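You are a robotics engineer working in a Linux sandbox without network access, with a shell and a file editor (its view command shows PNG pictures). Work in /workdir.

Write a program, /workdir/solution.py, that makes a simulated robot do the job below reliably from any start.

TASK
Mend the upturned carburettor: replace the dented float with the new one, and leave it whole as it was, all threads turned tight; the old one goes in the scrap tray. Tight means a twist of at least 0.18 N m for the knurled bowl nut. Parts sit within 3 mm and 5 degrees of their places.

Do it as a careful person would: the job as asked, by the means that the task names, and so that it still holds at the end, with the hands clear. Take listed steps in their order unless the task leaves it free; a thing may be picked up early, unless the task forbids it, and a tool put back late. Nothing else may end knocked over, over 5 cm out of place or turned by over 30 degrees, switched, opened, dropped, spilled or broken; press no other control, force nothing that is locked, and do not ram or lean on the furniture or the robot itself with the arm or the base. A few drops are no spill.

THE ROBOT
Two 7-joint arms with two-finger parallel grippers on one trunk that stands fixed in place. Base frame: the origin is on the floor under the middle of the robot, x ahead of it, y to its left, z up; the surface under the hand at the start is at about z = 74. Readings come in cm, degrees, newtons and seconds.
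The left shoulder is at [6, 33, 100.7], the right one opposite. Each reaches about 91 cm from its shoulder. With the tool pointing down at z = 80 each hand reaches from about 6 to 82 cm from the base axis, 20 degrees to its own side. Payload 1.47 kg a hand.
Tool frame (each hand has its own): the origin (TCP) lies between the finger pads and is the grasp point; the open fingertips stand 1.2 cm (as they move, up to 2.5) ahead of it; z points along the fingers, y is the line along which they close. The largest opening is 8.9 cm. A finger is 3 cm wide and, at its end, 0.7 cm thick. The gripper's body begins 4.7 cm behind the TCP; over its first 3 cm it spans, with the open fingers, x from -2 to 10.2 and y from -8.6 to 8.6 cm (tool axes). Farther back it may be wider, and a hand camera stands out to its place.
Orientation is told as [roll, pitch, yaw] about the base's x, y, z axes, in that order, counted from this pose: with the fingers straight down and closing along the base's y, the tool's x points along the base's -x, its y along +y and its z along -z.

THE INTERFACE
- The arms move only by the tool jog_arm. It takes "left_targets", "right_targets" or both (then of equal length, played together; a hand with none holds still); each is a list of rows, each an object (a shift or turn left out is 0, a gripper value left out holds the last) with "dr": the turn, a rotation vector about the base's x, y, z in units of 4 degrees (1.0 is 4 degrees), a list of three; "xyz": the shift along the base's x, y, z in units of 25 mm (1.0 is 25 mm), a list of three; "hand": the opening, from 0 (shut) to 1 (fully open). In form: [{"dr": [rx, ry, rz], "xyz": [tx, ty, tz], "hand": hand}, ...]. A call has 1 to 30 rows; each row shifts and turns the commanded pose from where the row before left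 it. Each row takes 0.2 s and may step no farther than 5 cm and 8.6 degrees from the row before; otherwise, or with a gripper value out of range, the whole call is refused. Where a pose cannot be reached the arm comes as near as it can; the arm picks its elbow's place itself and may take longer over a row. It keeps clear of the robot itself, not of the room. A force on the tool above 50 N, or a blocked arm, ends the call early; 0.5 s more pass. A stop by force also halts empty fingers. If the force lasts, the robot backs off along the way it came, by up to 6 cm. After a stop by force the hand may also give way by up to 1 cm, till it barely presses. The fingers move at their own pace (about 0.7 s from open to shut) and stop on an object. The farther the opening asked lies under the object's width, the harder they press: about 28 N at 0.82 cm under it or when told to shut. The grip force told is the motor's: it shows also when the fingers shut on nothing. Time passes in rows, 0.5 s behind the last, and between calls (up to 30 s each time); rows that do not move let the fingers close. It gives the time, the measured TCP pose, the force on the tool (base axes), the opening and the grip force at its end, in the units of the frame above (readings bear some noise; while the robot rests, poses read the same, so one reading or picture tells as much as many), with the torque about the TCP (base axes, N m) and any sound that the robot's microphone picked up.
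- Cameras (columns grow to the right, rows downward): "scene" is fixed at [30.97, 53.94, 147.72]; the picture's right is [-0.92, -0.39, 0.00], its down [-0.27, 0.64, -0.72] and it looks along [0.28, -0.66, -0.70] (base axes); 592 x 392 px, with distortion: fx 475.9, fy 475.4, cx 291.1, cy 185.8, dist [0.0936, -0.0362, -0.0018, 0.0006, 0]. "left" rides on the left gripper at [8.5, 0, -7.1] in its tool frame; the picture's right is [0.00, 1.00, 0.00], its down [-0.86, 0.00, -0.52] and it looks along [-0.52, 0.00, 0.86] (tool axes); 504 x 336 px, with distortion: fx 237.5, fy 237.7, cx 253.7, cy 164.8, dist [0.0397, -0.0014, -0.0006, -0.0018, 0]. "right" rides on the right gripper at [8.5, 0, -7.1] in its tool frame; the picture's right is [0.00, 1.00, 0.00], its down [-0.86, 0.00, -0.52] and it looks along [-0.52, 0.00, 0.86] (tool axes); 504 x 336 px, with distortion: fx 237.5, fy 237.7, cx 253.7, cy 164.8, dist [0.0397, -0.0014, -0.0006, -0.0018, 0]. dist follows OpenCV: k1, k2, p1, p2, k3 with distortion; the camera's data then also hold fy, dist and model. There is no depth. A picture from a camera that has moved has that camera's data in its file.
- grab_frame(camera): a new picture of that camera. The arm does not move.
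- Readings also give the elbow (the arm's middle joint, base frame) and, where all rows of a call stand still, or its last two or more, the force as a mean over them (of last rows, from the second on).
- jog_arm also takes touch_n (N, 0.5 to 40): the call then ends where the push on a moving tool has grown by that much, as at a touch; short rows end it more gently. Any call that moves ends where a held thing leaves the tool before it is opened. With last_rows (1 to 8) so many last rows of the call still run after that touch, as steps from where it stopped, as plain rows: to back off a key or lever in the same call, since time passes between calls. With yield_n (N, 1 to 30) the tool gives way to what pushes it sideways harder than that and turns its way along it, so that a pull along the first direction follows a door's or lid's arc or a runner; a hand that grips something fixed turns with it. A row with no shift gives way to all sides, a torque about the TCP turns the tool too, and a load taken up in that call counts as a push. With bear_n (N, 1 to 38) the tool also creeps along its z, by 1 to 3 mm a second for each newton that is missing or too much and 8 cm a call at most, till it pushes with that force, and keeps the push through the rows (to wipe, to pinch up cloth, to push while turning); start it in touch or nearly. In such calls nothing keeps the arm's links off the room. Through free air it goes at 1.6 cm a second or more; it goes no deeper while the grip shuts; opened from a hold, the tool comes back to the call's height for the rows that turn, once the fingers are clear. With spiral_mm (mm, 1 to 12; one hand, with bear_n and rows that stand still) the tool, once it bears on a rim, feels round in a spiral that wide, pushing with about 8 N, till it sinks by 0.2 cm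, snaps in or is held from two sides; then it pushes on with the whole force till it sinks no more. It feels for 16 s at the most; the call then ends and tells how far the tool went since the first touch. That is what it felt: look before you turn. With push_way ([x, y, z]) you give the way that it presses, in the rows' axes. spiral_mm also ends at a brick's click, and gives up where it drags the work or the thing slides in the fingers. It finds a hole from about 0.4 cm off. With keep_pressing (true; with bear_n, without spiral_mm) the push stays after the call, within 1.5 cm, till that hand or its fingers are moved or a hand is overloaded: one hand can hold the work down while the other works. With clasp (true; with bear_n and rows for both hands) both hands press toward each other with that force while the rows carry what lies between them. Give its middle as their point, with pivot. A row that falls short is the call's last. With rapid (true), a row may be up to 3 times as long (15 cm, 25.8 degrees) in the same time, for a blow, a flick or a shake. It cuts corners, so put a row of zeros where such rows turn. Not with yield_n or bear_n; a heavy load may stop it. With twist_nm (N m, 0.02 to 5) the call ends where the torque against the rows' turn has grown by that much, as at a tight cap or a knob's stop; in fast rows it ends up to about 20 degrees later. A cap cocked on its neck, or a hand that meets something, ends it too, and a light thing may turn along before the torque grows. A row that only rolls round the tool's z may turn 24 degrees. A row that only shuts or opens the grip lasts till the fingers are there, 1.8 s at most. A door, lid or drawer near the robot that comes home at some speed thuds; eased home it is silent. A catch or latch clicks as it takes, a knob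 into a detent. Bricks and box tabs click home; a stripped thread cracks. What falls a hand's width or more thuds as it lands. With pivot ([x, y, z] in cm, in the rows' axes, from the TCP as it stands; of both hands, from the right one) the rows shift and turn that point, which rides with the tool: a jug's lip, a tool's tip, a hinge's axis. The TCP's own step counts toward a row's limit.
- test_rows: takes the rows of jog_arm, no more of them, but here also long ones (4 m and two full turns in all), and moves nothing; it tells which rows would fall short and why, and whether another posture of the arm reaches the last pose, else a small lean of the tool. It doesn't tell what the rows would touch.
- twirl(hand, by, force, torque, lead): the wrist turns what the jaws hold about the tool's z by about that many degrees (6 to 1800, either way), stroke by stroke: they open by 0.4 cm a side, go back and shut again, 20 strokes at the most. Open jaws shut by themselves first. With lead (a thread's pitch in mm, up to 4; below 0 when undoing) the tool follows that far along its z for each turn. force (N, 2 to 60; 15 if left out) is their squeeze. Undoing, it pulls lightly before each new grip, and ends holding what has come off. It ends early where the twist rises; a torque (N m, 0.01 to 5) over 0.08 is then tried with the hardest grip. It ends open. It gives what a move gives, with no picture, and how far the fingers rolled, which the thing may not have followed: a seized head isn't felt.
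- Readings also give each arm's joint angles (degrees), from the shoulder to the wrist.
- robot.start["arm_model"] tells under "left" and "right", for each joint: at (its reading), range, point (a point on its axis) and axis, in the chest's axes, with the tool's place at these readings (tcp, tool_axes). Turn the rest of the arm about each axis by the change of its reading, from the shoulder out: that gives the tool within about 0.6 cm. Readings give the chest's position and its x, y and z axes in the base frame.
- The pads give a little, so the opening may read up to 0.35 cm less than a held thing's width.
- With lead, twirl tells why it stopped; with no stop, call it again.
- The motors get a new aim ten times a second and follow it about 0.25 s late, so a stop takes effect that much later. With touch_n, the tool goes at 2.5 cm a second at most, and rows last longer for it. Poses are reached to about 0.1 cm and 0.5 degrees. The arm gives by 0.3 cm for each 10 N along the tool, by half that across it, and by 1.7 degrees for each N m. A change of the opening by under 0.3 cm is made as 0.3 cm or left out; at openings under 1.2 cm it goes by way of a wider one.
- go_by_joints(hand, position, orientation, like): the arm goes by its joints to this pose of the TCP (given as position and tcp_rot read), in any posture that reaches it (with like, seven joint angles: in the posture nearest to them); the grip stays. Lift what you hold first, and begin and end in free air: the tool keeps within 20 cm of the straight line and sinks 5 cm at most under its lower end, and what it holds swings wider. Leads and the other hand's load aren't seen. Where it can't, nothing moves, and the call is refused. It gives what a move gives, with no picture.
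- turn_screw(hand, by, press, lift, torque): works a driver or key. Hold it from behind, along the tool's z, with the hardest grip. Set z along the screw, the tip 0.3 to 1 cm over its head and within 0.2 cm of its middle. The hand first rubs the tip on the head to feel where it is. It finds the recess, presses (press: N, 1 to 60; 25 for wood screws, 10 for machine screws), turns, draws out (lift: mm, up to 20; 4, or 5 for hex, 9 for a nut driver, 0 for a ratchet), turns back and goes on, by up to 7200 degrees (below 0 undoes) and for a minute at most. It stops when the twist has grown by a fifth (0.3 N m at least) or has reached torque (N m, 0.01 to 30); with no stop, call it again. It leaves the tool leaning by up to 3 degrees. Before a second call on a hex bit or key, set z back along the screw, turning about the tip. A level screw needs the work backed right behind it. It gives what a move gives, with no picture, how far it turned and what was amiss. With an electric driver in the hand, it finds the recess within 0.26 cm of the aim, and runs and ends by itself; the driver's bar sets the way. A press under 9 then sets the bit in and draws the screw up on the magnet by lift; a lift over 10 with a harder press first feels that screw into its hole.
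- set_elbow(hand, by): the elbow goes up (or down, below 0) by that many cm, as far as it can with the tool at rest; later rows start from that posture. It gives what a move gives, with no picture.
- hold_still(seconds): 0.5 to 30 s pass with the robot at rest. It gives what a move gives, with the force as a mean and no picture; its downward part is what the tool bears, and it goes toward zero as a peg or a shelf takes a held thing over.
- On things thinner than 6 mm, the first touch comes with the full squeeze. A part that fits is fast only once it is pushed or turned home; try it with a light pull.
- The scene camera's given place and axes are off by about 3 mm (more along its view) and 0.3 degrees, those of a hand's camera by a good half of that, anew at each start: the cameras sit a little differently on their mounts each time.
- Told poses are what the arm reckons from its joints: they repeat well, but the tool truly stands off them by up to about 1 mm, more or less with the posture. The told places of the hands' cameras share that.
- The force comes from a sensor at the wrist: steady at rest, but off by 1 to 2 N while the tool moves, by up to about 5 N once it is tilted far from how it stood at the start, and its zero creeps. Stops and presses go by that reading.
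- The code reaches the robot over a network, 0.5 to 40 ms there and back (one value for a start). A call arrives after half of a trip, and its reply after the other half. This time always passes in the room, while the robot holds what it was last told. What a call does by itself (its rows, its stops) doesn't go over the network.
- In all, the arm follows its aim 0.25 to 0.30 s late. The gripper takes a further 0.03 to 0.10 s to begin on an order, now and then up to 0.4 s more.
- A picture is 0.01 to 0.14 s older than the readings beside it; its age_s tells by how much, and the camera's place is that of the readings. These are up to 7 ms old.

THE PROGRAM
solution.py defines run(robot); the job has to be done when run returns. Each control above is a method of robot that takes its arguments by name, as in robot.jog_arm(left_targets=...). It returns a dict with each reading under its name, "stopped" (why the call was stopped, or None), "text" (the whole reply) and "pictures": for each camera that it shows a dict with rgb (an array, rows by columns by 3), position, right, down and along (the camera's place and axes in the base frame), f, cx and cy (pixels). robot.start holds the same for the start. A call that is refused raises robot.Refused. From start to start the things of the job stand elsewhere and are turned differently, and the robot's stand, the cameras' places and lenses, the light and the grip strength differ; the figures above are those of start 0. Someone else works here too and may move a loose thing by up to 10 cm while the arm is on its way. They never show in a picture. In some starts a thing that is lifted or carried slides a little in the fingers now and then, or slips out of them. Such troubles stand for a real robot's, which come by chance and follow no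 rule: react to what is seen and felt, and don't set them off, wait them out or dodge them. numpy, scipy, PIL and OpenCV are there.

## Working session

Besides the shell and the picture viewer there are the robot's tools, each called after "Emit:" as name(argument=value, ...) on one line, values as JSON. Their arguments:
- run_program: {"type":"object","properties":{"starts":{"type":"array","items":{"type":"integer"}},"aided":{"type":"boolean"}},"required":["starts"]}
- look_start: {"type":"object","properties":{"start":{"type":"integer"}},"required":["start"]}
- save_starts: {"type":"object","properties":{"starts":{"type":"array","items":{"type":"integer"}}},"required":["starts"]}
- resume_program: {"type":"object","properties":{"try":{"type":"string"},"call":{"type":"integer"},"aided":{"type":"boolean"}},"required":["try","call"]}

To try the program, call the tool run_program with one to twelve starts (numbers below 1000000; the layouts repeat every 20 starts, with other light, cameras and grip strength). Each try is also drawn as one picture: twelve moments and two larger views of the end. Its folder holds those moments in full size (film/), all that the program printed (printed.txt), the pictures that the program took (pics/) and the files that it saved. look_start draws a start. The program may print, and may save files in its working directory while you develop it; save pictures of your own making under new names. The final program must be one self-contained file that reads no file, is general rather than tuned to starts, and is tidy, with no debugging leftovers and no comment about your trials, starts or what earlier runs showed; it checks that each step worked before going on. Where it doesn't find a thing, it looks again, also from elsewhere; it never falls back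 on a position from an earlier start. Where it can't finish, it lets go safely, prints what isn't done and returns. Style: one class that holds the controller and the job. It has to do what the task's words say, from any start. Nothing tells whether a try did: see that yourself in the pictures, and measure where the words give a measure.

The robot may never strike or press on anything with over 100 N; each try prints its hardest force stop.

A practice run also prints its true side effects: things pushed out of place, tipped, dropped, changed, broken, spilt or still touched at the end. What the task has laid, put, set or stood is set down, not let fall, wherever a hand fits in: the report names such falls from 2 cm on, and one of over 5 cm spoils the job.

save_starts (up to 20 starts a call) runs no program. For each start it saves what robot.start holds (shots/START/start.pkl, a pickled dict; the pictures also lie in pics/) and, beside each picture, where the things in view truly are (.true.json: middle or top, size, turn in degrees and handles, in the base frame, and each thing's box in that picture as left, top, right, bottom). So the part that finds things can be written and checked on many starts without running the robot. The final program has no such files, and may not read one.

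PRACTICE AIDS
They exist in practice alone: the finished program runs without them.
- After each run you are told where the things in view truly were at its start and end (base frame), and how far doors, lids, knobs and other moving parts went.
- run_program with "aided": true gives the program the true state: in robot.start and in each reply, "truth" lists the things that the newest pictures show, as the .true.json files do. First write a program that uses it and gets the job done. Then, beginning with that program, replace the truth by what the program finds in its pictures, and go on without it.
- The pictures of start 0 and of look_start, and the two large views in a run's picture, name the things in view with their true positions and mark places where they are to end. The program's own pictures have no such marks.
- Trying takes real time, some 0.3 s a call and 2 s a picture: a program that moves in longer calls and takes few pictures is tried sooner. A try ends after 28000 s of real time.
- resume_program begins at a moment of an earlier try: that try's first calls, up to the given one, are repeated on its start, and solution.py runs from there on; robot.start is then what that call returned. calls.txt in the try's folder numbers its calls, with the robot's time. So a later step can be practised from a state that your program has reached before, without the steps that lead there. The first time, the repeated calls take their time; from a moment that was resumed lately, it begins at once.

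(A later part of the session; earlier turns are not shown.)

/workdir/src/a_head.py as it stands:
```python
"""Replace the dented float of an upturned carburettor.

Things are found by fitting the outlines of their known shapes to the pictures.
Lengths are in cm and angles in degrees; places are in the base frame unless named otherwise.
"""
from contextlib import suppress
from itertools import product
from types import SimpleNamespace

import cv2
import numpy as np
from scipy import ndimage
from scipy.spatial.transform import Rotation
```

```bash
        self.clutter = np.where(depth > 5, depth, 5 - depth_inside(depth <= 5))

    def look(self, camera):
        reply = self.robot.grab_frame(camera=camera)
        self.readings.update(reply)
        return self.view_of(camera, reply["pictures"][camera])

    def view_of(self, camera, picture):
        """A picture freed of distortion, with its colours named and its camera's place."""
        focal = np.array([picture["f"], picture.get("fy", picture["f"])])
        middle = np.array([picture["cx"], picture["cy"]])
        lens = np.array([[focal[0], 0, middle[0]], [0, focal[1], middle[1]], [0, 0, 1]])
        rgb = cv2.undistort(np.float32(picture["rgb"]), lens, np.array(picture.get("dist", [0] * 5), float))
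        view = SimpleNamespace(rgb=rgb, focal=focal, middle=middle, origin=np.array(picture["position"]),
                               axes=np.array([picture["right"], picture["down"], picture["along"]]))
        if camera not in self.table_colours:
            self.table_colours[camera] = table_colour(rgb)
        view.labels = label_colours(rgb, self.table_colours[camera])
        if camera in SIDE:
            if camera not in self.mount_errors:
                error, agreement = mount_error(view)
                self.mount_errors[camera] = error * (agreement > 0.5)
            tool = pose_of(self.readings[f"{camera}_position"], view.axes.T @ CAMERA_AXES)
            view.origin = from_frame(tool, CAMERA_PLACE + self.mount_errors[camera])
            mask_fingers(view, tool, self.readings[f"{camera}_width"])
        return view

    # ------------------------------------------------------------ moving

    def reading(self, name):
        return self.readings[f"{self.hand}_{name}"]

    def easy_yaw(self, place):
        """The yaw that leaves the wrist's roll in the middle of its range over this place."""
        way = place[:2] - SHOULDER[self.hand]
        return np.degrees(np.arctan2(way[1], way[0])) + 180 * SIDE[self.hand]

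    def measured(self):
        aim = np.array([*self.reading("position"), *self.reading("tcp_rot")], float)
        roughly = self.easy_yaw(aim) + SIDE[self.hand] * self.reading("joint angles")[6]
        return aim + SPIN * 360 * round((roughly - aim[5]) / 360)

    def best_hand(self, *places):
        """The hand that reaches the first place, and if possible the next; else the one at work."""
        def shortfalls(hand):
            return [max(apart(place, SHOULDER[hand]) - REACH + 1, 0) for place in places]
        return min(SIDE, key=lambda hand: (shortfalls(hand), hand != self.hand))

    def use(self, hand):
        if hand != self.hand:
            self.rest()
            self.hand = hand
            self.aim = self.measured()

    def rest(self):
        self.travel(aim_at(REST[self.hand], self.easy_yaw(REST[self.hand])))

    def travel(self, goal, opening=None):
        """Go up, over and down to an aim in free air, and take the pose reached as the new aim."""
        if self.aim[2] < TRAVEL_HEIGHT - 0.5:
            self.go(raised(self.aim))
        if goal[2] < TRAVEL_HEIGHT - 0.5:
            self.go(raised(goal), opening=opening)
            self.go(goal, pace=min(2.0, (TRAVEL_HEIGHT - goal[2]) / 3), pause=2)
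        else:
            self.go(goal, opening=opening, pause=2)
        self.aim = self.measured()

    def lower_till_touch(self, lowest):
        """Go gently down, to this height at most. Tell whether something was touched."""
        return not self.move(self.aim + LIFT * min(lowest - self.aim[2], -0.15), pace=0.18, touch_n=2)

    def go(self, goal, **options):
        if not self.move(goal, **options):
            raise RuntimeError(f"the {self.hand} hand was stopped or fell short")

    def move(self, goal, pace=3.0, spin_pace=20, opening=None, pause=0, **options):
        """Go straight to an aim, `pace` cm or `spin_pace` degrees a row. Tell whether it got there."""
        start, change = self.aim, goal - self.aim
        if np.abs([start[3:5], goal[3:5]]).max() > 1.5:
            spin_pace = 8
        count = int(max(np.linalg.norm(change[:3]) / pace, np.linalg.norm(change[3:]) / spin_pace)) + 1
        if count + pause > 30:
            return (self.move(start + change / 2, pace, spin_pace, opening, **options)
                    and self.move(goal, pace, spin_pace, opening, pause, **options))
        rows = rows_between(start, goal, count) + [{}] * pause
        if opening is not None:
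            rows[0]["hand"] = opening / FULL_OPENING
        stopped = self.jog(rows, **options)
        reached = self.measured()
        arrived = not stopped and np.all(abs(reached - goal) < [0.6, 0.6, 0.6, 4, 4, 4])
        if stopped and "touch_n" in options:
            self.aim = start + change * ((reached - start)[:3] @ change[:3]) / (change[:3] @ change[:3])
        else:
            self.aim = goal if arrived and "bear_n" not in options else reached
        return arrived

    def grip(self, opening):
        self.jog([{"hand": min(opening / FULL_OPENING, 1.0)}])

    def jog(self, rows, **options):
        """Play rows, check that what was carried is still held, and tell whether they were stopped."""
        stopped = self.jog_and_read(rows, **options)
        if self.held and not self.spans(self.held.name):
            raise RuntimeError(f"the {self.forget_held()} slipped out of the fingers")
        return stopped

    def jog_and_read(self, rows, **options):
        self.readings.update(self.robot.jog_arm(**{f"{self.hand}_targets": rows}, **options))
        return bool(self.readings["stopped"])


def run(robot):
    CarburettorRepair(robot).mend()
EOF
cat > src/z_dev.py <<'EOF'


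import pickle, time, traceback
np.set_printoptions(precision=2, suppress=True, linewidth=250)
TN = {NUT: 'knurled bowl nut', BOWL: 'float bowl', OLD_FLOAT: 'dented float', NEW_FLOAT: 'new float', STAND: 'upturned carburettor', TRAY: 'scrap tray', BOARD: 'carburettor board'}
def fmt(x):
    if isinstance(x, SimpleNamespace) and hasattr(x, 'place'):
        return f"<{x.place} ax{x.axes[:,2]} m{getattr(x,'match',0):.2f} s{getattr(x,'support',0):.2f}>"
    if isinstance(x, (list, np.ndarray)) and np.size(x) > 8: return f'[{len(x)}]'
    if isinstance(x, float): return f'{x:.3f}'
    return str(x)
class Dev(CarburettorRepair):
    def __init__(s, robot):
        s.f = open('log.txt', 'w'); s.t0 = time.time(); s.meta = []; s.truth = {}; s.depth = 0
        super().__init__(robot)
    def P(s, *a): print(' ' * s.depth + ' '.join(map(str, a)), file=s.f, flush=True)
    def jog_and_read(s, rows, **o):
        r = super().jog_and_read(rows, **o); R = s.readings
        ex = [l for l in R['text'].split('\n') if not l.startswith(('left_', 'right_', 'chest', 'time', 'truth', 'stopped')) and 'joints allow' not in l]
        s.P('J', f"{R['time']}/{time.time()-s.t0:.0f}", s.hand[0], len(rows), o or '', s.measured(), 'F', s.reading('wrist_force'), 'M', s.reading('moment')[2], 'w', s.reading('width'), s.reading('finger_force'), 'j', [round(s.reading('joint angles')[i]) for i in (0, 6)], 'e', round(s.reading('elbow')[2]), (R['stopped'] or '')[:110], ex or '')
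        return r
    def view_of(s, camera, picture):
        v = super().view_of(camera, picture); now = {}
        for t in s.readings.get('truth') or []:
            if 'centre' in t: s.truth[t['name']] = now[t['name']] = t
        s.meta.append(dict(camera=camera, readings={k: x for k, x in s.readings.items() if k not in ('pictures', 'truth', 'text')}, truth=now, held=s.held and dict(vars(s.held), place=s.held.place.copy()), things={k: (p.place.copy(), p.axes.copy()) for k, p in s.things.items()}))
        s.P('PIC', len(s.meta) - 1, camera)
        if s.held and TN[s.held.name] in now:
            t = now[TN[s.held.name]]; s.P('  HELD', s.held.name, 'true-believed', t['centre'] - s.held_pose().place, 'tilt', t['tilt'])
        return v
def traced(name):
    def f(s, *a, **k):
        s.P('>', name, *map(fmt, a), k or ''); s.depth += 1
        try: r = getattr(CarburettorRepair, name)(s, *a, **k)
        except Exception as e:
            s.depth -= 1; s.P('!!', name, repr(e)); raise
        s.depth -= 1
        if r is not None or name.startswith('find'): s.P('<', name, fmt(r))
        if name == 'locate':
            p = s.things[a[0]]; t = s.truth.get(TN[a[0]])
            s.P('LOC', a[0], fmt(p), 'tilt', round(tilt_of(p)), *(['err', p.place - t['centre'], 'true tilt', t['tilt']] if t else []), 'stand', fmt(s.things.get(STAND)))
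        return r
    setattr(Dev, name, f)
for n in 'survey set_aside scrap_old_float keep_scrapped fit screw_nut_on lower_onto_post feel_for_hole check_seated unscrew_nut start_thread tighten_nut fetch pick_up check_hold park set_down let_go first_feasible locate find_part settled look_round'.split(): traced(n)
def run(robot):
    d = Dev(robot)
    try: d.mend(); d.look('scene')
    except Exception: d.P(traceback.format_exc()); raise
    finally:
        for k, t in d.truth.items(): d.P('END', k, t['centre'], t['yaw'], t['tilt'])
        pickle.dump(d.meta, open('meta.pkl', 'wb'))
EOF
sed -i 's/^from itertools import product/from contextlib import suppress\nfrom itertools import product/' src/a_head.py
cat > mk.sh <<'EOF'
#!/bin/bash
cd /workdir; cat src/a_head.py src/b_vision.py src/c_job.py > solution.py
[ "$1" = dev ] && cat src/z_dev.py >> solution.py
python -c "import solution" && wc -l solution.py
EOF
chmod +x mk.sh; ./mk.sh dev
python - <<'EOF'
s=open('/workdir/off.py').read()
s=s.replace("open('src/b_vision.py').read())","open('src/b_vision.py').read()+open('src/c_job.py').read())")
open('/workdir/off.py','w').write(s)
EOF
cat > t1.py <<'EOF'
from off import *
ims=[]
for s in range(40):
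    t=time.time();st,th=load(s);c=CarburettorRepair(SimpleNamespace(start=st,test_rows=lambda **k:{'text':''}));c.take_in([c.view_of(*x) for x in st['pictures'].items()]);o=[s]
    for n,k,m in((BOARD,'carburettor board',180),(STAND,'upturned carburettor',180),(TRAY,'scrap tray',90)):
        p=c.things.get(n)
        o+=['|',None] if p is None or k not in th else ['|',(p.place-th[k]['centre'])[:2],round((yaw(p)-th[k]['yaw']+m/2)%m-m/2,1),round(p.match,2)]
    p=c.find_part(NEW_FLOAT);T=th['new float']
    o+=['| F',None] if p is None else ['| F',p.place-T['centre'],round(tilt_of(p)),T['tilt'],round(p.match,2)]
    print(*o,round(time.time()-t,1))
    if s<20:
        im=np.dstack([c.bare*120,(c.floor_under(GRID)-74)*70,(c.clutter>0)*200]).astype(np.uint8)
        u=((np.array(T['centre'][:2])-GRID[0,0])/CELL).astype(int);cv2.circle(im,(int(u[1]),int(u[0])),4,(255,255,255));ims.append(im[::-1,::-1])
mont(ims,'v/a.png',5,1)
EOF
python t1.py
```

```text
1103 solution.py
0 | [-0.02  0.05] 0.7 0.6 | [-0.06 -0.06] 0.1 0.71 | [-0.24 -0.03] 0.2 0.58 | F [-0.17 -0.01 -0.  ] 0 0 0.83 4.2
1 | [0.38 0.1 ] -0.1 0.76 | [0.49 0.03] -0.4 0.69 | [0.42 0.17] 0.1 0.52 | F [0.36 0.02 0.  ] 0 0 0.84 3.7
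2 | [-0.05 -0.18] 0.2 0.72 | [-0.12 -0.02] 0.3 0.68 | [-0.13 -0.07] -0.0 0.45 | F [-0.23  0.01  0.  ] 0 0 0.86 3.8
3 | [ 0.04 -0.05] 0.2 0.67 | [ 0.1  -0.16] 0.5 0.75 | [-0.11 -0.2 ] 0.3 0.54 | F [ 0.02 -0.12 -0.  ] 0 0 0.9 3.2
4 | [0.32 0.03] -0.3 0.6 | [ 0.15 -0.03] 0.3 0.72 | [0.03 0.11] -0.5 0.43 | F [ 0.69 -0.13 -1.28] 35 38 0.86 2.8
5 | [-0.05  0.07] 0.2 0.47 | [-0.19 -0.02] -0.1 0.74 | [-0.55  0.04] -0.1 0.58 | F [ 0.03  0.04 -0.07] 40 45 0.74 2.7
6 | [ 0.25 -0.17] 0.2 0.58 | [ 0.03 -0.09] -0.1 0.67 | [-0.01  0.06] 0.4 0.5 | F [-0.24  0.08  0.  ] 0 0 0.48 3.9
7 | [ 0.58 -0.07] -0.3 0.6 | [ 0.31 -0.1 ] 0.6 0.63 | [ 0.39 -0.03] -0.3 0.46 | F [ 0.21 -0.1   0.  ] 0 0 0.74 3.2
8 | [0.06 0.23] 0.2 0.59 | [0.04 0.23] 0.5 0.75 | [-0.09  0.22] -0.5 0.6 | F [-0.2   0.42  0.02] 88 90 0.79 3.6
9 | [0.53 0.09] 0.3 0.55 | [0.62 0.1 ] 0.4 0.63 | [0.97 0.07] 0.4 0.38 | F [ 0.3  -0.04  0.  ] 0 0 0.57 3.8
10 | [ 0.33 -0.09] -0.2 0.57 | [ 0.3  -0.09] -0.3 0.82 | [ 0.21 -0.06] -0.4 0.51 | F [ 0.67 -0.31 -0.87] 42 48 0.81 2.8
11 | [0.4  0.04] 0.2 0.5 | [0. 0.] -0.2 0.63 | [0.07 0.05] -0.6 0.64 | F [-0.1  -0.06  0.01] 46 45 0.76 1.8
12 | [ 0.37 -0.05] 0.1 0.61 | [ 0.08 -0.07] -0.5 0.69 | [-0.11 -0.1 ] -0.0 0.6 | F [-0.05  0.02 -0.  ] 0 0 0.89 4.1
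13 | [0.42 0.09] 0.3 0.49 | [0.25 0.01] 0.4 0.67 | [0.08 0.13] -0.1 0.45 | F [-0.33  0.02  0.  ] 0 0 0.89 2.2
14 | [-0.06  0.04] 0.1 0.72 | [0.01 0.16] 0.5 0.66 | [-0.07  0.06] 0.2 0.54 | F [-0.11  0.2  -0.14] 36 40 0.81 2.9
15 | [ 0.36 -0.04] -0.4 0.59 | [ 0.09 -0.01] 0.1 0.72 | [ 0.01 -0.03] -0.7 0.46 | F [ 0.08 -0.03  0.  ] 39 42 0.79 2.9
16 | [ 0.17 -0.15] 0.5 0.51 | [ 0.1  -0.19] 0.3 0.7 | [-0.13 -0.1 ] 0.5 0.51 | F [ 0.38 -0.33 -0.  ] 0 0 0.87 2.9
17 | [0.7  0.12] -0.4 0.48 | [0.46 0.08] -0.7 0.67 | [0.47 0.26] 0.3 0.59 | F [ 0.56 -0.09 -0.02] 38 39 0.81 4.5
18 | [0.1  0.05] 0.1 0.52 | [0.04 0.05] 0.5 0.68 | [-0.07  0.08] 0.1 0.59 | F [-0.23  0.17 -0.08] 40 43 0.79 4.1
19 | [0.27 0.03] 0.3 0.42 | [-0.01  0.08] 0.1 0.7 | [-0.13  0.09] 0.4 0.58 | F [-0.42  0.12  0.  ] 0 0 0.75 3.1
20 | [0.44 0.07] 0.6 0.69 | [ 0.29 -0.07] -0.3 0.71 | [0.18 0.04] 0.6 0.52 | F [ 0.26 -0.13  0.  ] 0 0 0.93 3.7
21 | [ 0.61 -0.1 ] -0.1 0.58 | [ 0.57 -0.13] -0.1 0.69 | [0.51 0.  ] -0.2 0.66 | F [ 0.3  -0.08  0.  ] 0 0 0.72 4.0
22 | [ 0.02 -0.15] -0.1 0.59 | [-0.07 -0.17] -0.1 0.7 | [-0.18 -0.19] 0.2 0.55 | F [ 0.09 -0.17 -0.  ] 0 0 0.92 4.1
23 | [0.24 0.11] 0.2 0.66 | [-0.03 -0.07] 0.5 0.72 | [-0.26 -0.01] 0.6 0.58 | F [-0.44  0.16 -0.  ] 0 0 0.8 2.9
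24 | [ 0.34 -0.05] -0.5 0.49 | [0.06 0.01] 0.1 0.68 | [-0.15  0.07] -0.6 0.56 | F [-0.12  0.08 -0.03] 37 38 0.8 1.7
25 | [ 0.14 -0.11] -0.3 0.5 | [ 0.05 -0.18] -0.3 0.68 | [-0.08 -0.25] -0.2 0.55 | F [ 0.08 -0.05 -0.07] 41 45 0.82 3.2
26 | [ 0.18 -0.28] 0.2 0.51 | [-0.16 -0.3 ] -0.3 0.61 | [-0.14 -0.08] 0.1 0.44 | F [-0.15 -0.24 -0.  ] 0 0 0.71 3.0
27 | [ 0.29 -0.01] -0.4 0.43 | [-0.03 -0.03] 0.3 0.74 | [-0.05  0.16] -0.8 0.48 | F [-0.14 -0.01  0.  ] 0 0 0.88 2.4
28 | [-0.01 -0.3 ] 0.3 0.6 | [ 0.08 -0.29] 0.5 0.72 | [-0.24 -0.33] 0.2 0.64 | F [-0.25 -0.2   0.01] 92 90 0.81 3.9
29 | [0.63 0.04] -0.1 0.49 | [0.54 0.11] 0.2 0.65 | [0.7  0.02] 0.3 0.44 | F [ 0.09 -0.02  0.  ] 0 0 0.83 4.6
30 | [ 0.12 -0.35] -1.0 0.44 | [ 0.01 -0.24] -0.6 0.67 | [-0.09 -0.36] 0.3 0.5 | F [-0.12 -0.25 -0.03] 43 48 0.75 4.2
31 | [0.22 0.11] 0.4 0.62 | [-0.03  0.05] 0.1 0.63 | [-0.12  0.11] 0.2 0.64 | F [ 0.08 -0.01 -0.03] 43 45 0.78 3.2
32 | [0.12 0.02] -0.1 0.52 | [-0.    0.02] -0.6 0.62 | [-0.12  0.01] -0.9 0.41 | F [-0.35  0.08 -0.  ] 0 0 0.92 1.7
33 | [0.13 0.1 ] 0.3 0.6 | [0.09 0.04] 0.5 0.63 | [-0.19  0.09] 0.5 0.6 | F [-0.13 -0.03  0.  ] 0 0 0.83 1.9
34 | [0.09 0.08] -0.1 0.7 | [0.19 0.18] 0.5 0.71 | [0.07 0.11] 0.1 0.63 | F [ 0.48 -0.12 -0.17] 35 40 0.88 3.1
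35 | [-0.16  0.  ] -0.2 0.52 | [-0.12  0.08] 0.3 0.68 | [-0.21  0.19] -0.3 0.57 | F [-0.32  0.11 -0.01] 38 42 0.76 3.1
36 | [ 0.19 -0.01] 0.5 0.61 | [ 0.17 -0.11] 0.2 0.76 | [ 0.14 -0.  ] 0.6 0.56 | F [-0.26 -0.01  0.  ] 0 0 0.87 2.9
37 | [ 0.1  -0.02] -0.1 0.62 | [-0.01 -0.08] -0.5 0.73 | [-0.22 -0.01] -0.0 0.64 | F [-0.1  -0.16 -0.04] 36 39 0.75 4.3
38 | [ 0.6 -0.1] 0.2 0.58 | [ 0.37 -0.03] 0.2 0.65 | [0.33 0.05] -0.5 0.49 | F [ 0.49 -0.18 -0.13] 37 43 0.8 3.7
39 | [ 0.49 -0.26] 0.4 0.58 | [ 0.05 -0.17] 0.2 0.61 | [-0.  -0.1] 0.5 0.56 | F [ 0.11 -0.3   0.  ] 0 0 0.83 2.7
```

View /workdir/v/a.png

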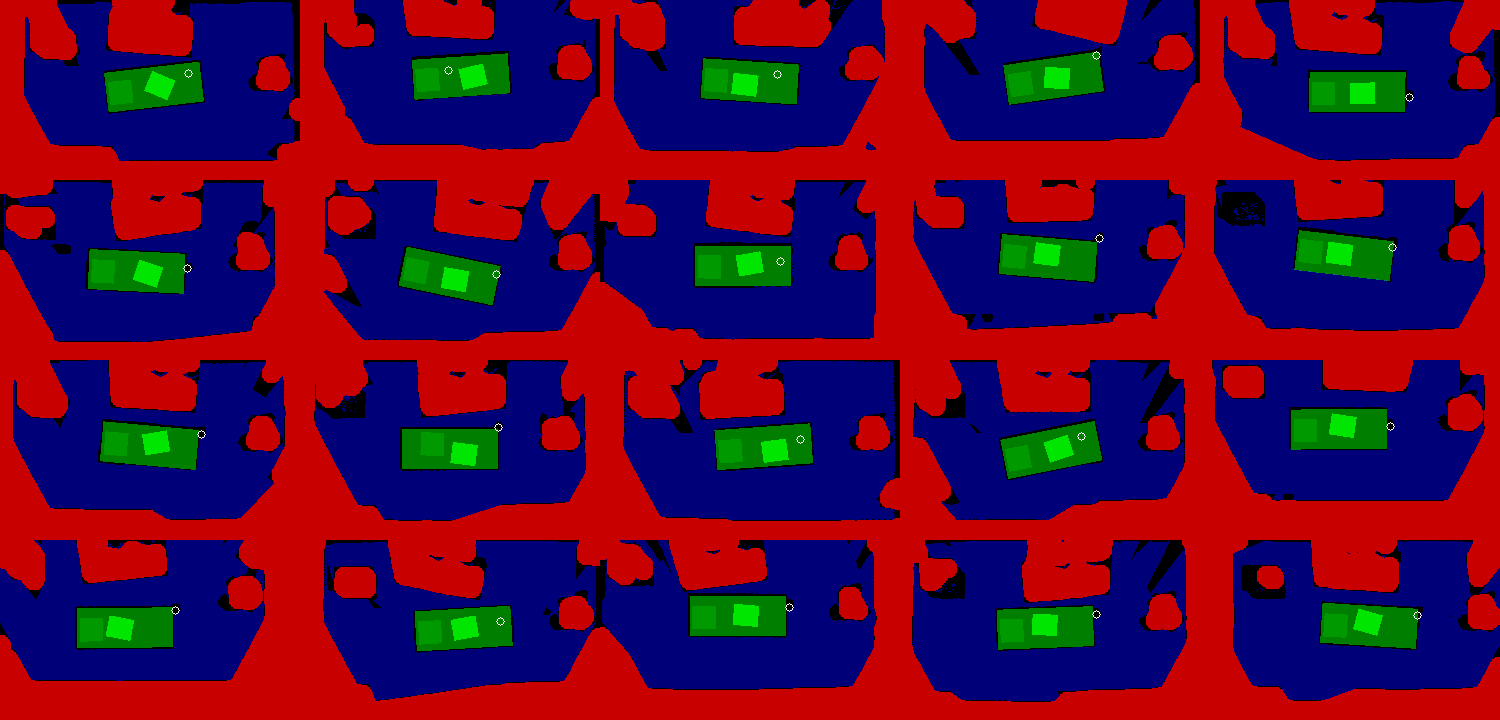

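Emit:
run_program(starts=[0,14,8], aided=true)

```text
start 0: the program ran to its end; ended at 60 s after 65 calls; force stops 0; side effects: none; picture: runs/011_start0/film.png
truly, at the start (base frame, cm): upturned carburettor middle [57.0, -5.1, 82.2], turned -113.0 degrees; new float middle [63.0, -19.1, 76.9], turned -48.0 degrees; float bowl middle [57.0, -5.1, 85.8], turned -113.0 degrees; knurled bowl nut middle [57.0, -5.1, 88.3], turned -113.0 degrees; scrap tray top [53.8, 14.4, 76.2], turned -84.0 degrees; scrap tray middle [53.8, 14.4, 77.1], turned -84.0 degrees; carburettor board middle [56.2, -2.3, 74.9], turned -84.0 degrees
truly, at the end (base frame, cm): upturned carburettor middle [57.0, -5.1, 82.2], turned -113.0 degrees; new float middle [63.0, -19.1, 76.9], turned -48.0 degrees; float bowl middle [57.0, -5.1, 85.8], turned -113.0 degrees; knurled bowl nut middle [57.0, -5.1, 88.3], turned -113.0 degrees; scrap tray top [53.8, 14.4, 76.2], turned -84.0 degrees; scrap tray middle [53.8, 14.4, 77.1], turned -84.0 degrees; carburettor board middle [56.2, -2.3, 74.9], turned -84.0 degrees
Trying to find the things: row 1 steps farther than a row can; nothing moved
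Trying to find the things: row 1 steps farther than a row can; nothing moved
Trying to find the things: row 1 steps farther than a row can; nothing moved
Trying to find the things: row 1 steps farther than a row can; nothing moved
Trying to find the things: row 1 steps farther than a row can; nothing moved
Trying to find the things: row 1 steps farther than a row can; nothing moved
Trying to find the things: row 1 steps farther than a row can; nothing moved
Trying to find the things: row 1 steps farther than a row can; nothing moved
Trying to take the hands away: row 1 steps farther than a row can; nothing moved
Trying to take the hands away: row 1 steps farther than a row can; nothing moved
Trying to take the hands away: row 1 steps farther than a row can; nothing moved
Trying to take the hands away: row 1 steps farther than a row can; nothing moved
Trying to take the hands away: row 1 steps farther than a row can; nothing moved
Trying to take the hands away: row 1 steps farther than a row can; nothing moved
Trying to take the hands away: row 1 steps farther than a row can; nothing moved
Trying to take the hands away: row 1 steps farther than a row can; nothing moved
Not done: find the things; take the nut off; take the bowl off; put the dented float in the scrap tray; fit the new float; fit the bowl; screw the nut on tight; see that the dented float is still in the tray

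start 14: the program ran to its end; ended at 60 s after 65 calls; force stops 0; side effects: none; picture: runs/011_start14/film.png
truly, at the start (base frame, cm): upturned carburettor middle [66.9, 3.2, 82.2], turned -99.0 degrees; new float middle [66.8, -20.1, 76.1], turned 21.0 degrees; float bowl middle [66.9, 3.2, 85.8], turned -99.0 degrees; knurled bowl nut middle [66.9, 3.2, 88.3], turned -99.0 degrees; scrap tray top [64.6, 22.1, 76.2], turned -90.0 degrees; scrap tray middle [64.6, 22.1, 77.1], turned -90.0 degrees; carburettor board middle [65.1, 5.3, 74.9], turned -90.0 degrees
truly, at the end (base frame, cm): upturned carburettor middle [66.9, 3.2, 82.2], turned -99.0 degrees; new float middle [66.8, -20.1, 76.1], turned 21.0 degrees; float bowl middle [66.9, 3.2, 85.8], turned -99.0 degrees; knurled bowl nut middle [66.9, 3.2, 88.3], turned -99.0 degrees; scrap tray top [64.6, 22.1, 76.2], turned -90.0 degrees; scrap tray middle [64.6, 22.1, 77.1], turned -90.0 degrees; carburettor board middle [65.1, 5.3, 74.9], turned -90.0 degrees
Trying to find the things: row 1 steps farther than a row can; nothing moved
Trying to find the things: row 1 steps farther than a row can; nothing moved
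Trying to find the things: row 1 steps farther than a row can; nothing moved
Trying to find the things: row 1 steps farther than a row can; nothing moved
Trying to find the things: row 1 steps farther than a row can; nothing moved
Trying to find the things: row 1 steps farther than a row can; nothing moved
Trying to find the things: row 1 steps farther than a row can; nothing moved
Trying to find the things: row 1 steps farther than a row can; nothing moved
Trying to take the hands away: row 1 steps farther than a row can; nothing moved
Trying to take the hands away: row 1 steps farther than a row can; nothing moved
Trying to take the hands away: row 1 steps farther than a row can; nothing moved
Trying to take the hands away: row 1 steps farther than a row can; nothing moved
Trying to take the hands away: row 1 steps farther than a row can; nothing moved
Trying to take the hands away: row 1 steps farther than a row can; nothing moved
Trying to take the hands away: row 1 steps farther than a row can; nothing moved
Trying to take the hands away: row 1 steps farther than a row can; nothing moved
Not done: find the things; take the nut off; take the bowl off; put the dented float in the scrap tray; fit the new float; fit the bowl; screw the nut on tight; see that the dented float is still in the tray

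start 8: the program ran to its end; ended at 62 s after 65 calls; force stops 0; side effects: none; picture: runs/011_start8/film.png
truly, at the start (base frame, cm): upturned carburettor middle [62.5, 1.0, 82.2], turned -98.0 degrees; new float middle [70.7, -25.0, 76.1], turned 61.0 degrees; float bowl middle [62.5, 1.0, 85.8], turned -98.0 degrees; knurled bowl nut middle [62.5, 1.0, 88.3], turned -98.0 degrees; scrap tray top [61.6, 17.3, 76.2], turned -95.0 degrees; scrap tray middle [61.6, 17.3, 77.1], turned -95.0 degrees; carburettor board middle [60.7, 0.5, 74.9], turned -95.0 degrees
truly, at the end (base frame, cm): upturned carburettor middle [62.5, 1.0, 82.2], turned -98.0 degrees; new float middle [70.7, -25.0, 76.1], turned 61.0 degrees; float bowl middle [62.5, 1.0, 85.8], turned -98.0 degrees; knurled bowl nut middle [62.5, 1.0, 88.3], turned -98.0 degrees; scrap tray top [61.6, 17.3, 76.2], turned -95.0 degrees; scrap tray middle [61.6, 17.3, 77.1], turned -95.0 degrees; carburettor board middle [60.7, 0.5, 74.9], turned -95.0 degrees
Trying to find the things: row 1 steps farther than a row can; nothing moved
Trying to find the things: row 1 steps farther than a row can; nothing moved
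Trying to find the things: row 1 steps farther than a row can; nothing moved
Trying to find the things: row 1 steps farther than a row can; nothing moved
Trying to find the things: row 1 steps farther than a row can; nothing moved
Trying to find the things: row 1 steps farther than a row can; nothing moved
Trying to find the things: row 1 steps farther than a row can; nothing moved
Trying to find the things: row 1 steps farther than a row can; nothing moved
Trying to take the hands away: row 1 steps farther than a row can; nothing moved
Trying to take the hands away: row 1 steps farther than a row can; nothing moved
Trying to take the hands away: row 1 steps farther than a row can; nothing moved
Trying to take the hands away: row 1 steps farther than a row can; nothing moved
Trying to take the hands away: row 1 steps farther than a row can; nothing moved
Trying to take the hands away: row 1 steps farther than a row can; nothing moved
Trying to take the hands away: row 1 steps farther than a row can; nothing moved
Trying to take the hands away: row 1 steps farther than a row can; nothing moved
Not done: find the things; take the nut off; take the bowl off; put the dented float in the scrap tray; fit the new float; fit the bowl; screw the nut on tight; see that the dented float is still in the tray
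```

```bash
cd /workdir && cat > solution.py <<'EOF'
import numpy as np
def run(robot):
    sg=-1
    for d,r in (([.02,0,0],0),([.05,0,0],0),([.1,0,0],0),([.3,0,0],0),([1,0,0],0),([0,0,.1],0),([0,0,.5],0),([0,0,0],.03),([0,0,0],.1),([0,0,0],.3),([0,0,0],1),([0,0,0],2)):
        try: robot.jog_arm(right_targets=[{'xyz':(np.array(d)/2.5).tolist(),'dr':[sg*r/4,0,sg*5]}]);sg=-sg;print(d,r,'ok')
        except robot.Refused as e: print(d,r,e)
EOF
```

```text
(no output)
```

Emit:
run_program(starts=[0], aided=true)

```text
start 0: the program ran to its end; ended at 7 s after 12 calls; force stops 0; side effects: none; picture: runs/012_start0/film.png
truly, at the start (base frame, cm): upturned carburettor middle [57.0, -5.1, 82.2], turned -113.0 degrees; new float middle [63.0, -19.1, 76.9], turned -48.0 degrees; float bowl middle [57.0, -5.1, 85.8], turned -113.0 degrees; knurled bowl nut middle [57.0, -5.1, 88.3], turned -113.0 degrees; scrap tray top [53.8, 14.4, 76.2], turned -84.0 degrees; scrap tray middle [53.8, 14.4, 77.1], turned -84.0 degrees; carburettor board middle [56.2, -2.3, 74.9], turned -84.0 degrees
truly, at the end (base frame, cm): upturned carburettor middle [57.0, -5.1, 82.2], turned -113.0 degrees; new float middle [63.0, -19.1, 76.9], turned -48.0 degrees; float bowl middle [57.0, -5.1, 85.8], turned -113.0 degrees; knurled bowl nut middle [57.0, -5.1, 88.3], turned -113.0 degrees; scrap tray top [53.8, 14.4, 76.2], turned -84.0 degrees; scrap tray middle [53.8, 14.4, 77.1], turned -84.0 degrees; carburettor board middle [56.2, -2.3, 74.9], turned -84.0 degrees
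[0.02, 0, 0] 0 ok
[0.05, 0, 0] 0 ok
[0.1, 0, 0] 0 ok
[0.3, 0, 0] 0 row 1 steps farther than a row can; nothing moved
[1, 0, 0] 0 row 1 steps farther than a row can; nothing moved
[0, 0, 0.1] 0 ok
[0, 0, 0.5] 0 row 1 steps farther than a row can; nothing moved
[0, 0, 0] 0.03 ok
[0, 0, 0] 0.1 ok
[0, 0, 0] 0.3 ok
[0, 0, 0] 1 ok
[0, 0, 0] 2 ok
```

```bash
cd /workdir && cat > ed.py <<'EOF'
def ed(f,*pairs):
    f='/workdir/src/'+f;s=open(f).read()
    for a,b in zip(pairs[::2],pairs[1::2]):
        assert s.count(a)==1,(s.count(a),a)
        s=s.replace(a,b)
    open(f,'w').write(s)
EOF
python - <<'EOF'
from ed import ed
ed('c_job.py','''        if np.abs([start[3:5], goal[3:5]]).max() > 1.5:
            spin_pace = 8
        count = int(max(np.linalg.norm(change[:3]) / pace, np.linalg.norm(change[3:]) / spin_pace)) + 1
''','''        length, angle = np.linalg.norm(change.reshape(2, 3), axis=1)
        only_rolls = np.abs([start[3:5], goal[3:5]]).max() < 1.5 and length < 0.1 * angle / spin_pace
        count = int(max(length / pace, angle / (spin_pace if only_rolls else 8))) + 1
''')
EOF
./mk.sh dev
```

```text
1103 solution.py
```

Emit:
run_program(starts=[0,14,8], aided=true)

```text
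start 0: the program crashed; ended at 575 s after 347 calls; force stops 0; side effects: none; picture: runs/013_start0/film.png
truly, at the start (base frame, cm): upturned carburettor middle [57.0, -5.1, 82.2], turned -113.0 degrees; new float middle [63.0, -19.1, 76.9], turned -48.0 degrees; float bowl middle [57.0, -5.1, 85.8], turned -113.0 degrees; knurled bowl nut middle [57.0, -5.1, 88.3], turned -113.0 degrees; scrap tray top [53.8, 14.4, 76.2], turned -84.0 degrees; scrap tray middle [53.8, 14.4, 77.1], turned -84.0 degrees; carburettor board middle [56.2, -2.3, 74.9], turned -84.0 degrees
truly, at the end (base frame, cm): upturned carburettor middle [57.0, -5.1, 82.2], turned -113.0 degrees; float bowl middle [57.0, -5.1, 85.8], turned 93.0 degrees; knurled bowl nut middle [56.9, -5.1, 88.3], turned -87.0 degrees; dented float middle [53.8, 14.2, 77.3], turned 105.0 degrees; scrap tray top [53.7, 14.4, 76.2], turned -84.0 degrees; scrap tray middle [53.7, 14.4, 77.1], turned -84.0 degrees
Trying to take the bowl off: something lies where the bowl was to go
Trying to screw the nut on tight: the nut slipped out of the fingers
Trying to screw the nut on tight: the fingers did not close on the nut
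Trying to screw the nut on tight: there is no room or reach to handle the nut
Trying to screw the nut on tight: there is no room or reach to handle the nut
Trying to screw the nut on tight: there is no room or reach to handle the nut
Trying to screw the nut on tight: there is no room or reach to handle the nut
Trying to screw the nut on tight: there is no room or reach to handle the nut
Trying to screw the nut on tight: there is no room or reach to handle the nut
Not done: screw the nut on tight; see that the dented float is still in the tray
Traceback (most recent call last):
  File "solution.py", line 1102, in run
    for k, t in d.truth.items(): d.P('END', k, t['centre'], t['yaw'], t['tilt'])
                                                            ~^^^^^^^
KeyError: 'yaw'

start 14: the program crashed; ended at 721 s after 419 calls; force stops 0; side effects: none; picture: runs/013_start14/film.png
truly, at the start (base frame, cm): upturned carburettor middle [66.9, 3.2, 82.2], turned -99.0 degrees; new float middle [66.8, -20.1, 76.1], turned 21.0 degrees; float bowl middle [66.9, 3.2, 85.8], turned -99.0 degrees; knurled bowl nut middle [66.9, 3.2, 88.3], turned -99.0 degrees; scrap tray top [64.6, 22.1, 76.2], turned -90.0 degrees; scrap tray middle [64.6, 22.1, 77.1], turned -90.0 degrees; carburettor board middle [65.1, 5.3, 74.9], turned -90.0 degrees
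truly, at the end (base frame, cm): upturned carburettor middle [66.9, 3.2, 82.2], turned -99.0 degrees; float bowl middle [66.9, 3.2, 85.8], turned 82.0 degrees; knurled bowl nut middle [66.9, 3.2, 88.3], turned 107.0 degrees; dented float middle [64.5, 22.0, 77.3], turned -4.0 degrees; scrap tray top [64.6, 22.1, 76.2], turned -90.0 degrees
Trying to fit the new float: there is no room or reach to handle the new float
Trying to fit the new float: the new float is no longer where it was seen
Trying to fit the new float: there is no room or reach to handle the new float
The carburettor is mended.
Traceback (most recent call last):
  File "solution.py", line 1102, in run
    for k, t in d.truth.items(): d.P('END', k, t['centre'], t['yaw'], t['tilt'])
                                                            ~^^^^^^^
KeyError: 'yaw'

start 8: the program crashed; ended at 480 s after 298 calls; force stops 0; side effects: none; picture: runs/013_start8/film.png
truly, at the start (base frame, cm): upturned carburettor middle [62.5, 1.0, 82.2], turned -98.0 degrees; new float middle [70.7, -25.0, 76.1], turned 61.0 degrees; float bowl middle [62.5, 1.0, 85.8], turned -98.0 degrees; knurled bowl nut middle [62.5, 1.0, 88.3], turned -98.0 degrees; scrap tray top [61.6, 17.3, 76.2], turned -95.0 degrees; scrap tray middle [61.6, 17.3, 77.1], turned -95.0 degrees; carburettor board middle [60.7, 0.5, 74.9], turned -95.0 degrees
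truly, at the end (base frame, cm): upturned carburettor middle [62.5, 1.0, 82.2], turned -98.0 degrees; new float middle [46.8, -9.7, 75.1], turned 45.0 degrees; float bowl middle [45.9, 11.0, 75.8], turned -101.0 degrees; knurled bowl nut middle [44.9, 1.1, 74.7], turned 127.0 degrees; dented float middle [61.8, 17.2, 77.3], turned 15.0 degrees; scrap tray top [61.6, 17.3, 76.2], turned -95.0 degrees
Trying to fit the new float: the new float slipped out of the fingers
Trying to fit the new float: there is no room or reach to handle the new float
Trying to fit the new float: there is no room or reach to handle the new float
Trying to fit the new float: there is no room or reach to handle the new float
Trying to fit the new float: there is no room or reach to handle the new float
Trying to fit the new float: there is no room or reach to handle the new float
Trying to fit the new float: there is no room or reach to handle the new float
Trying to fit the new float: there is no room or reach to handle the new float
Not done: fit the new float; fit the bowl; screw the nut on tight; see that the dented float is still in the tray
Traceback (most recent call last):
  File "solution.py", line 1102, in run
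    for k, t in d.truth.items(): d.P('END', k, t['centre'], t['yaw'], t['tilt'])
                                                            ~^^^^^^^
KeyError: 'yaw'
```

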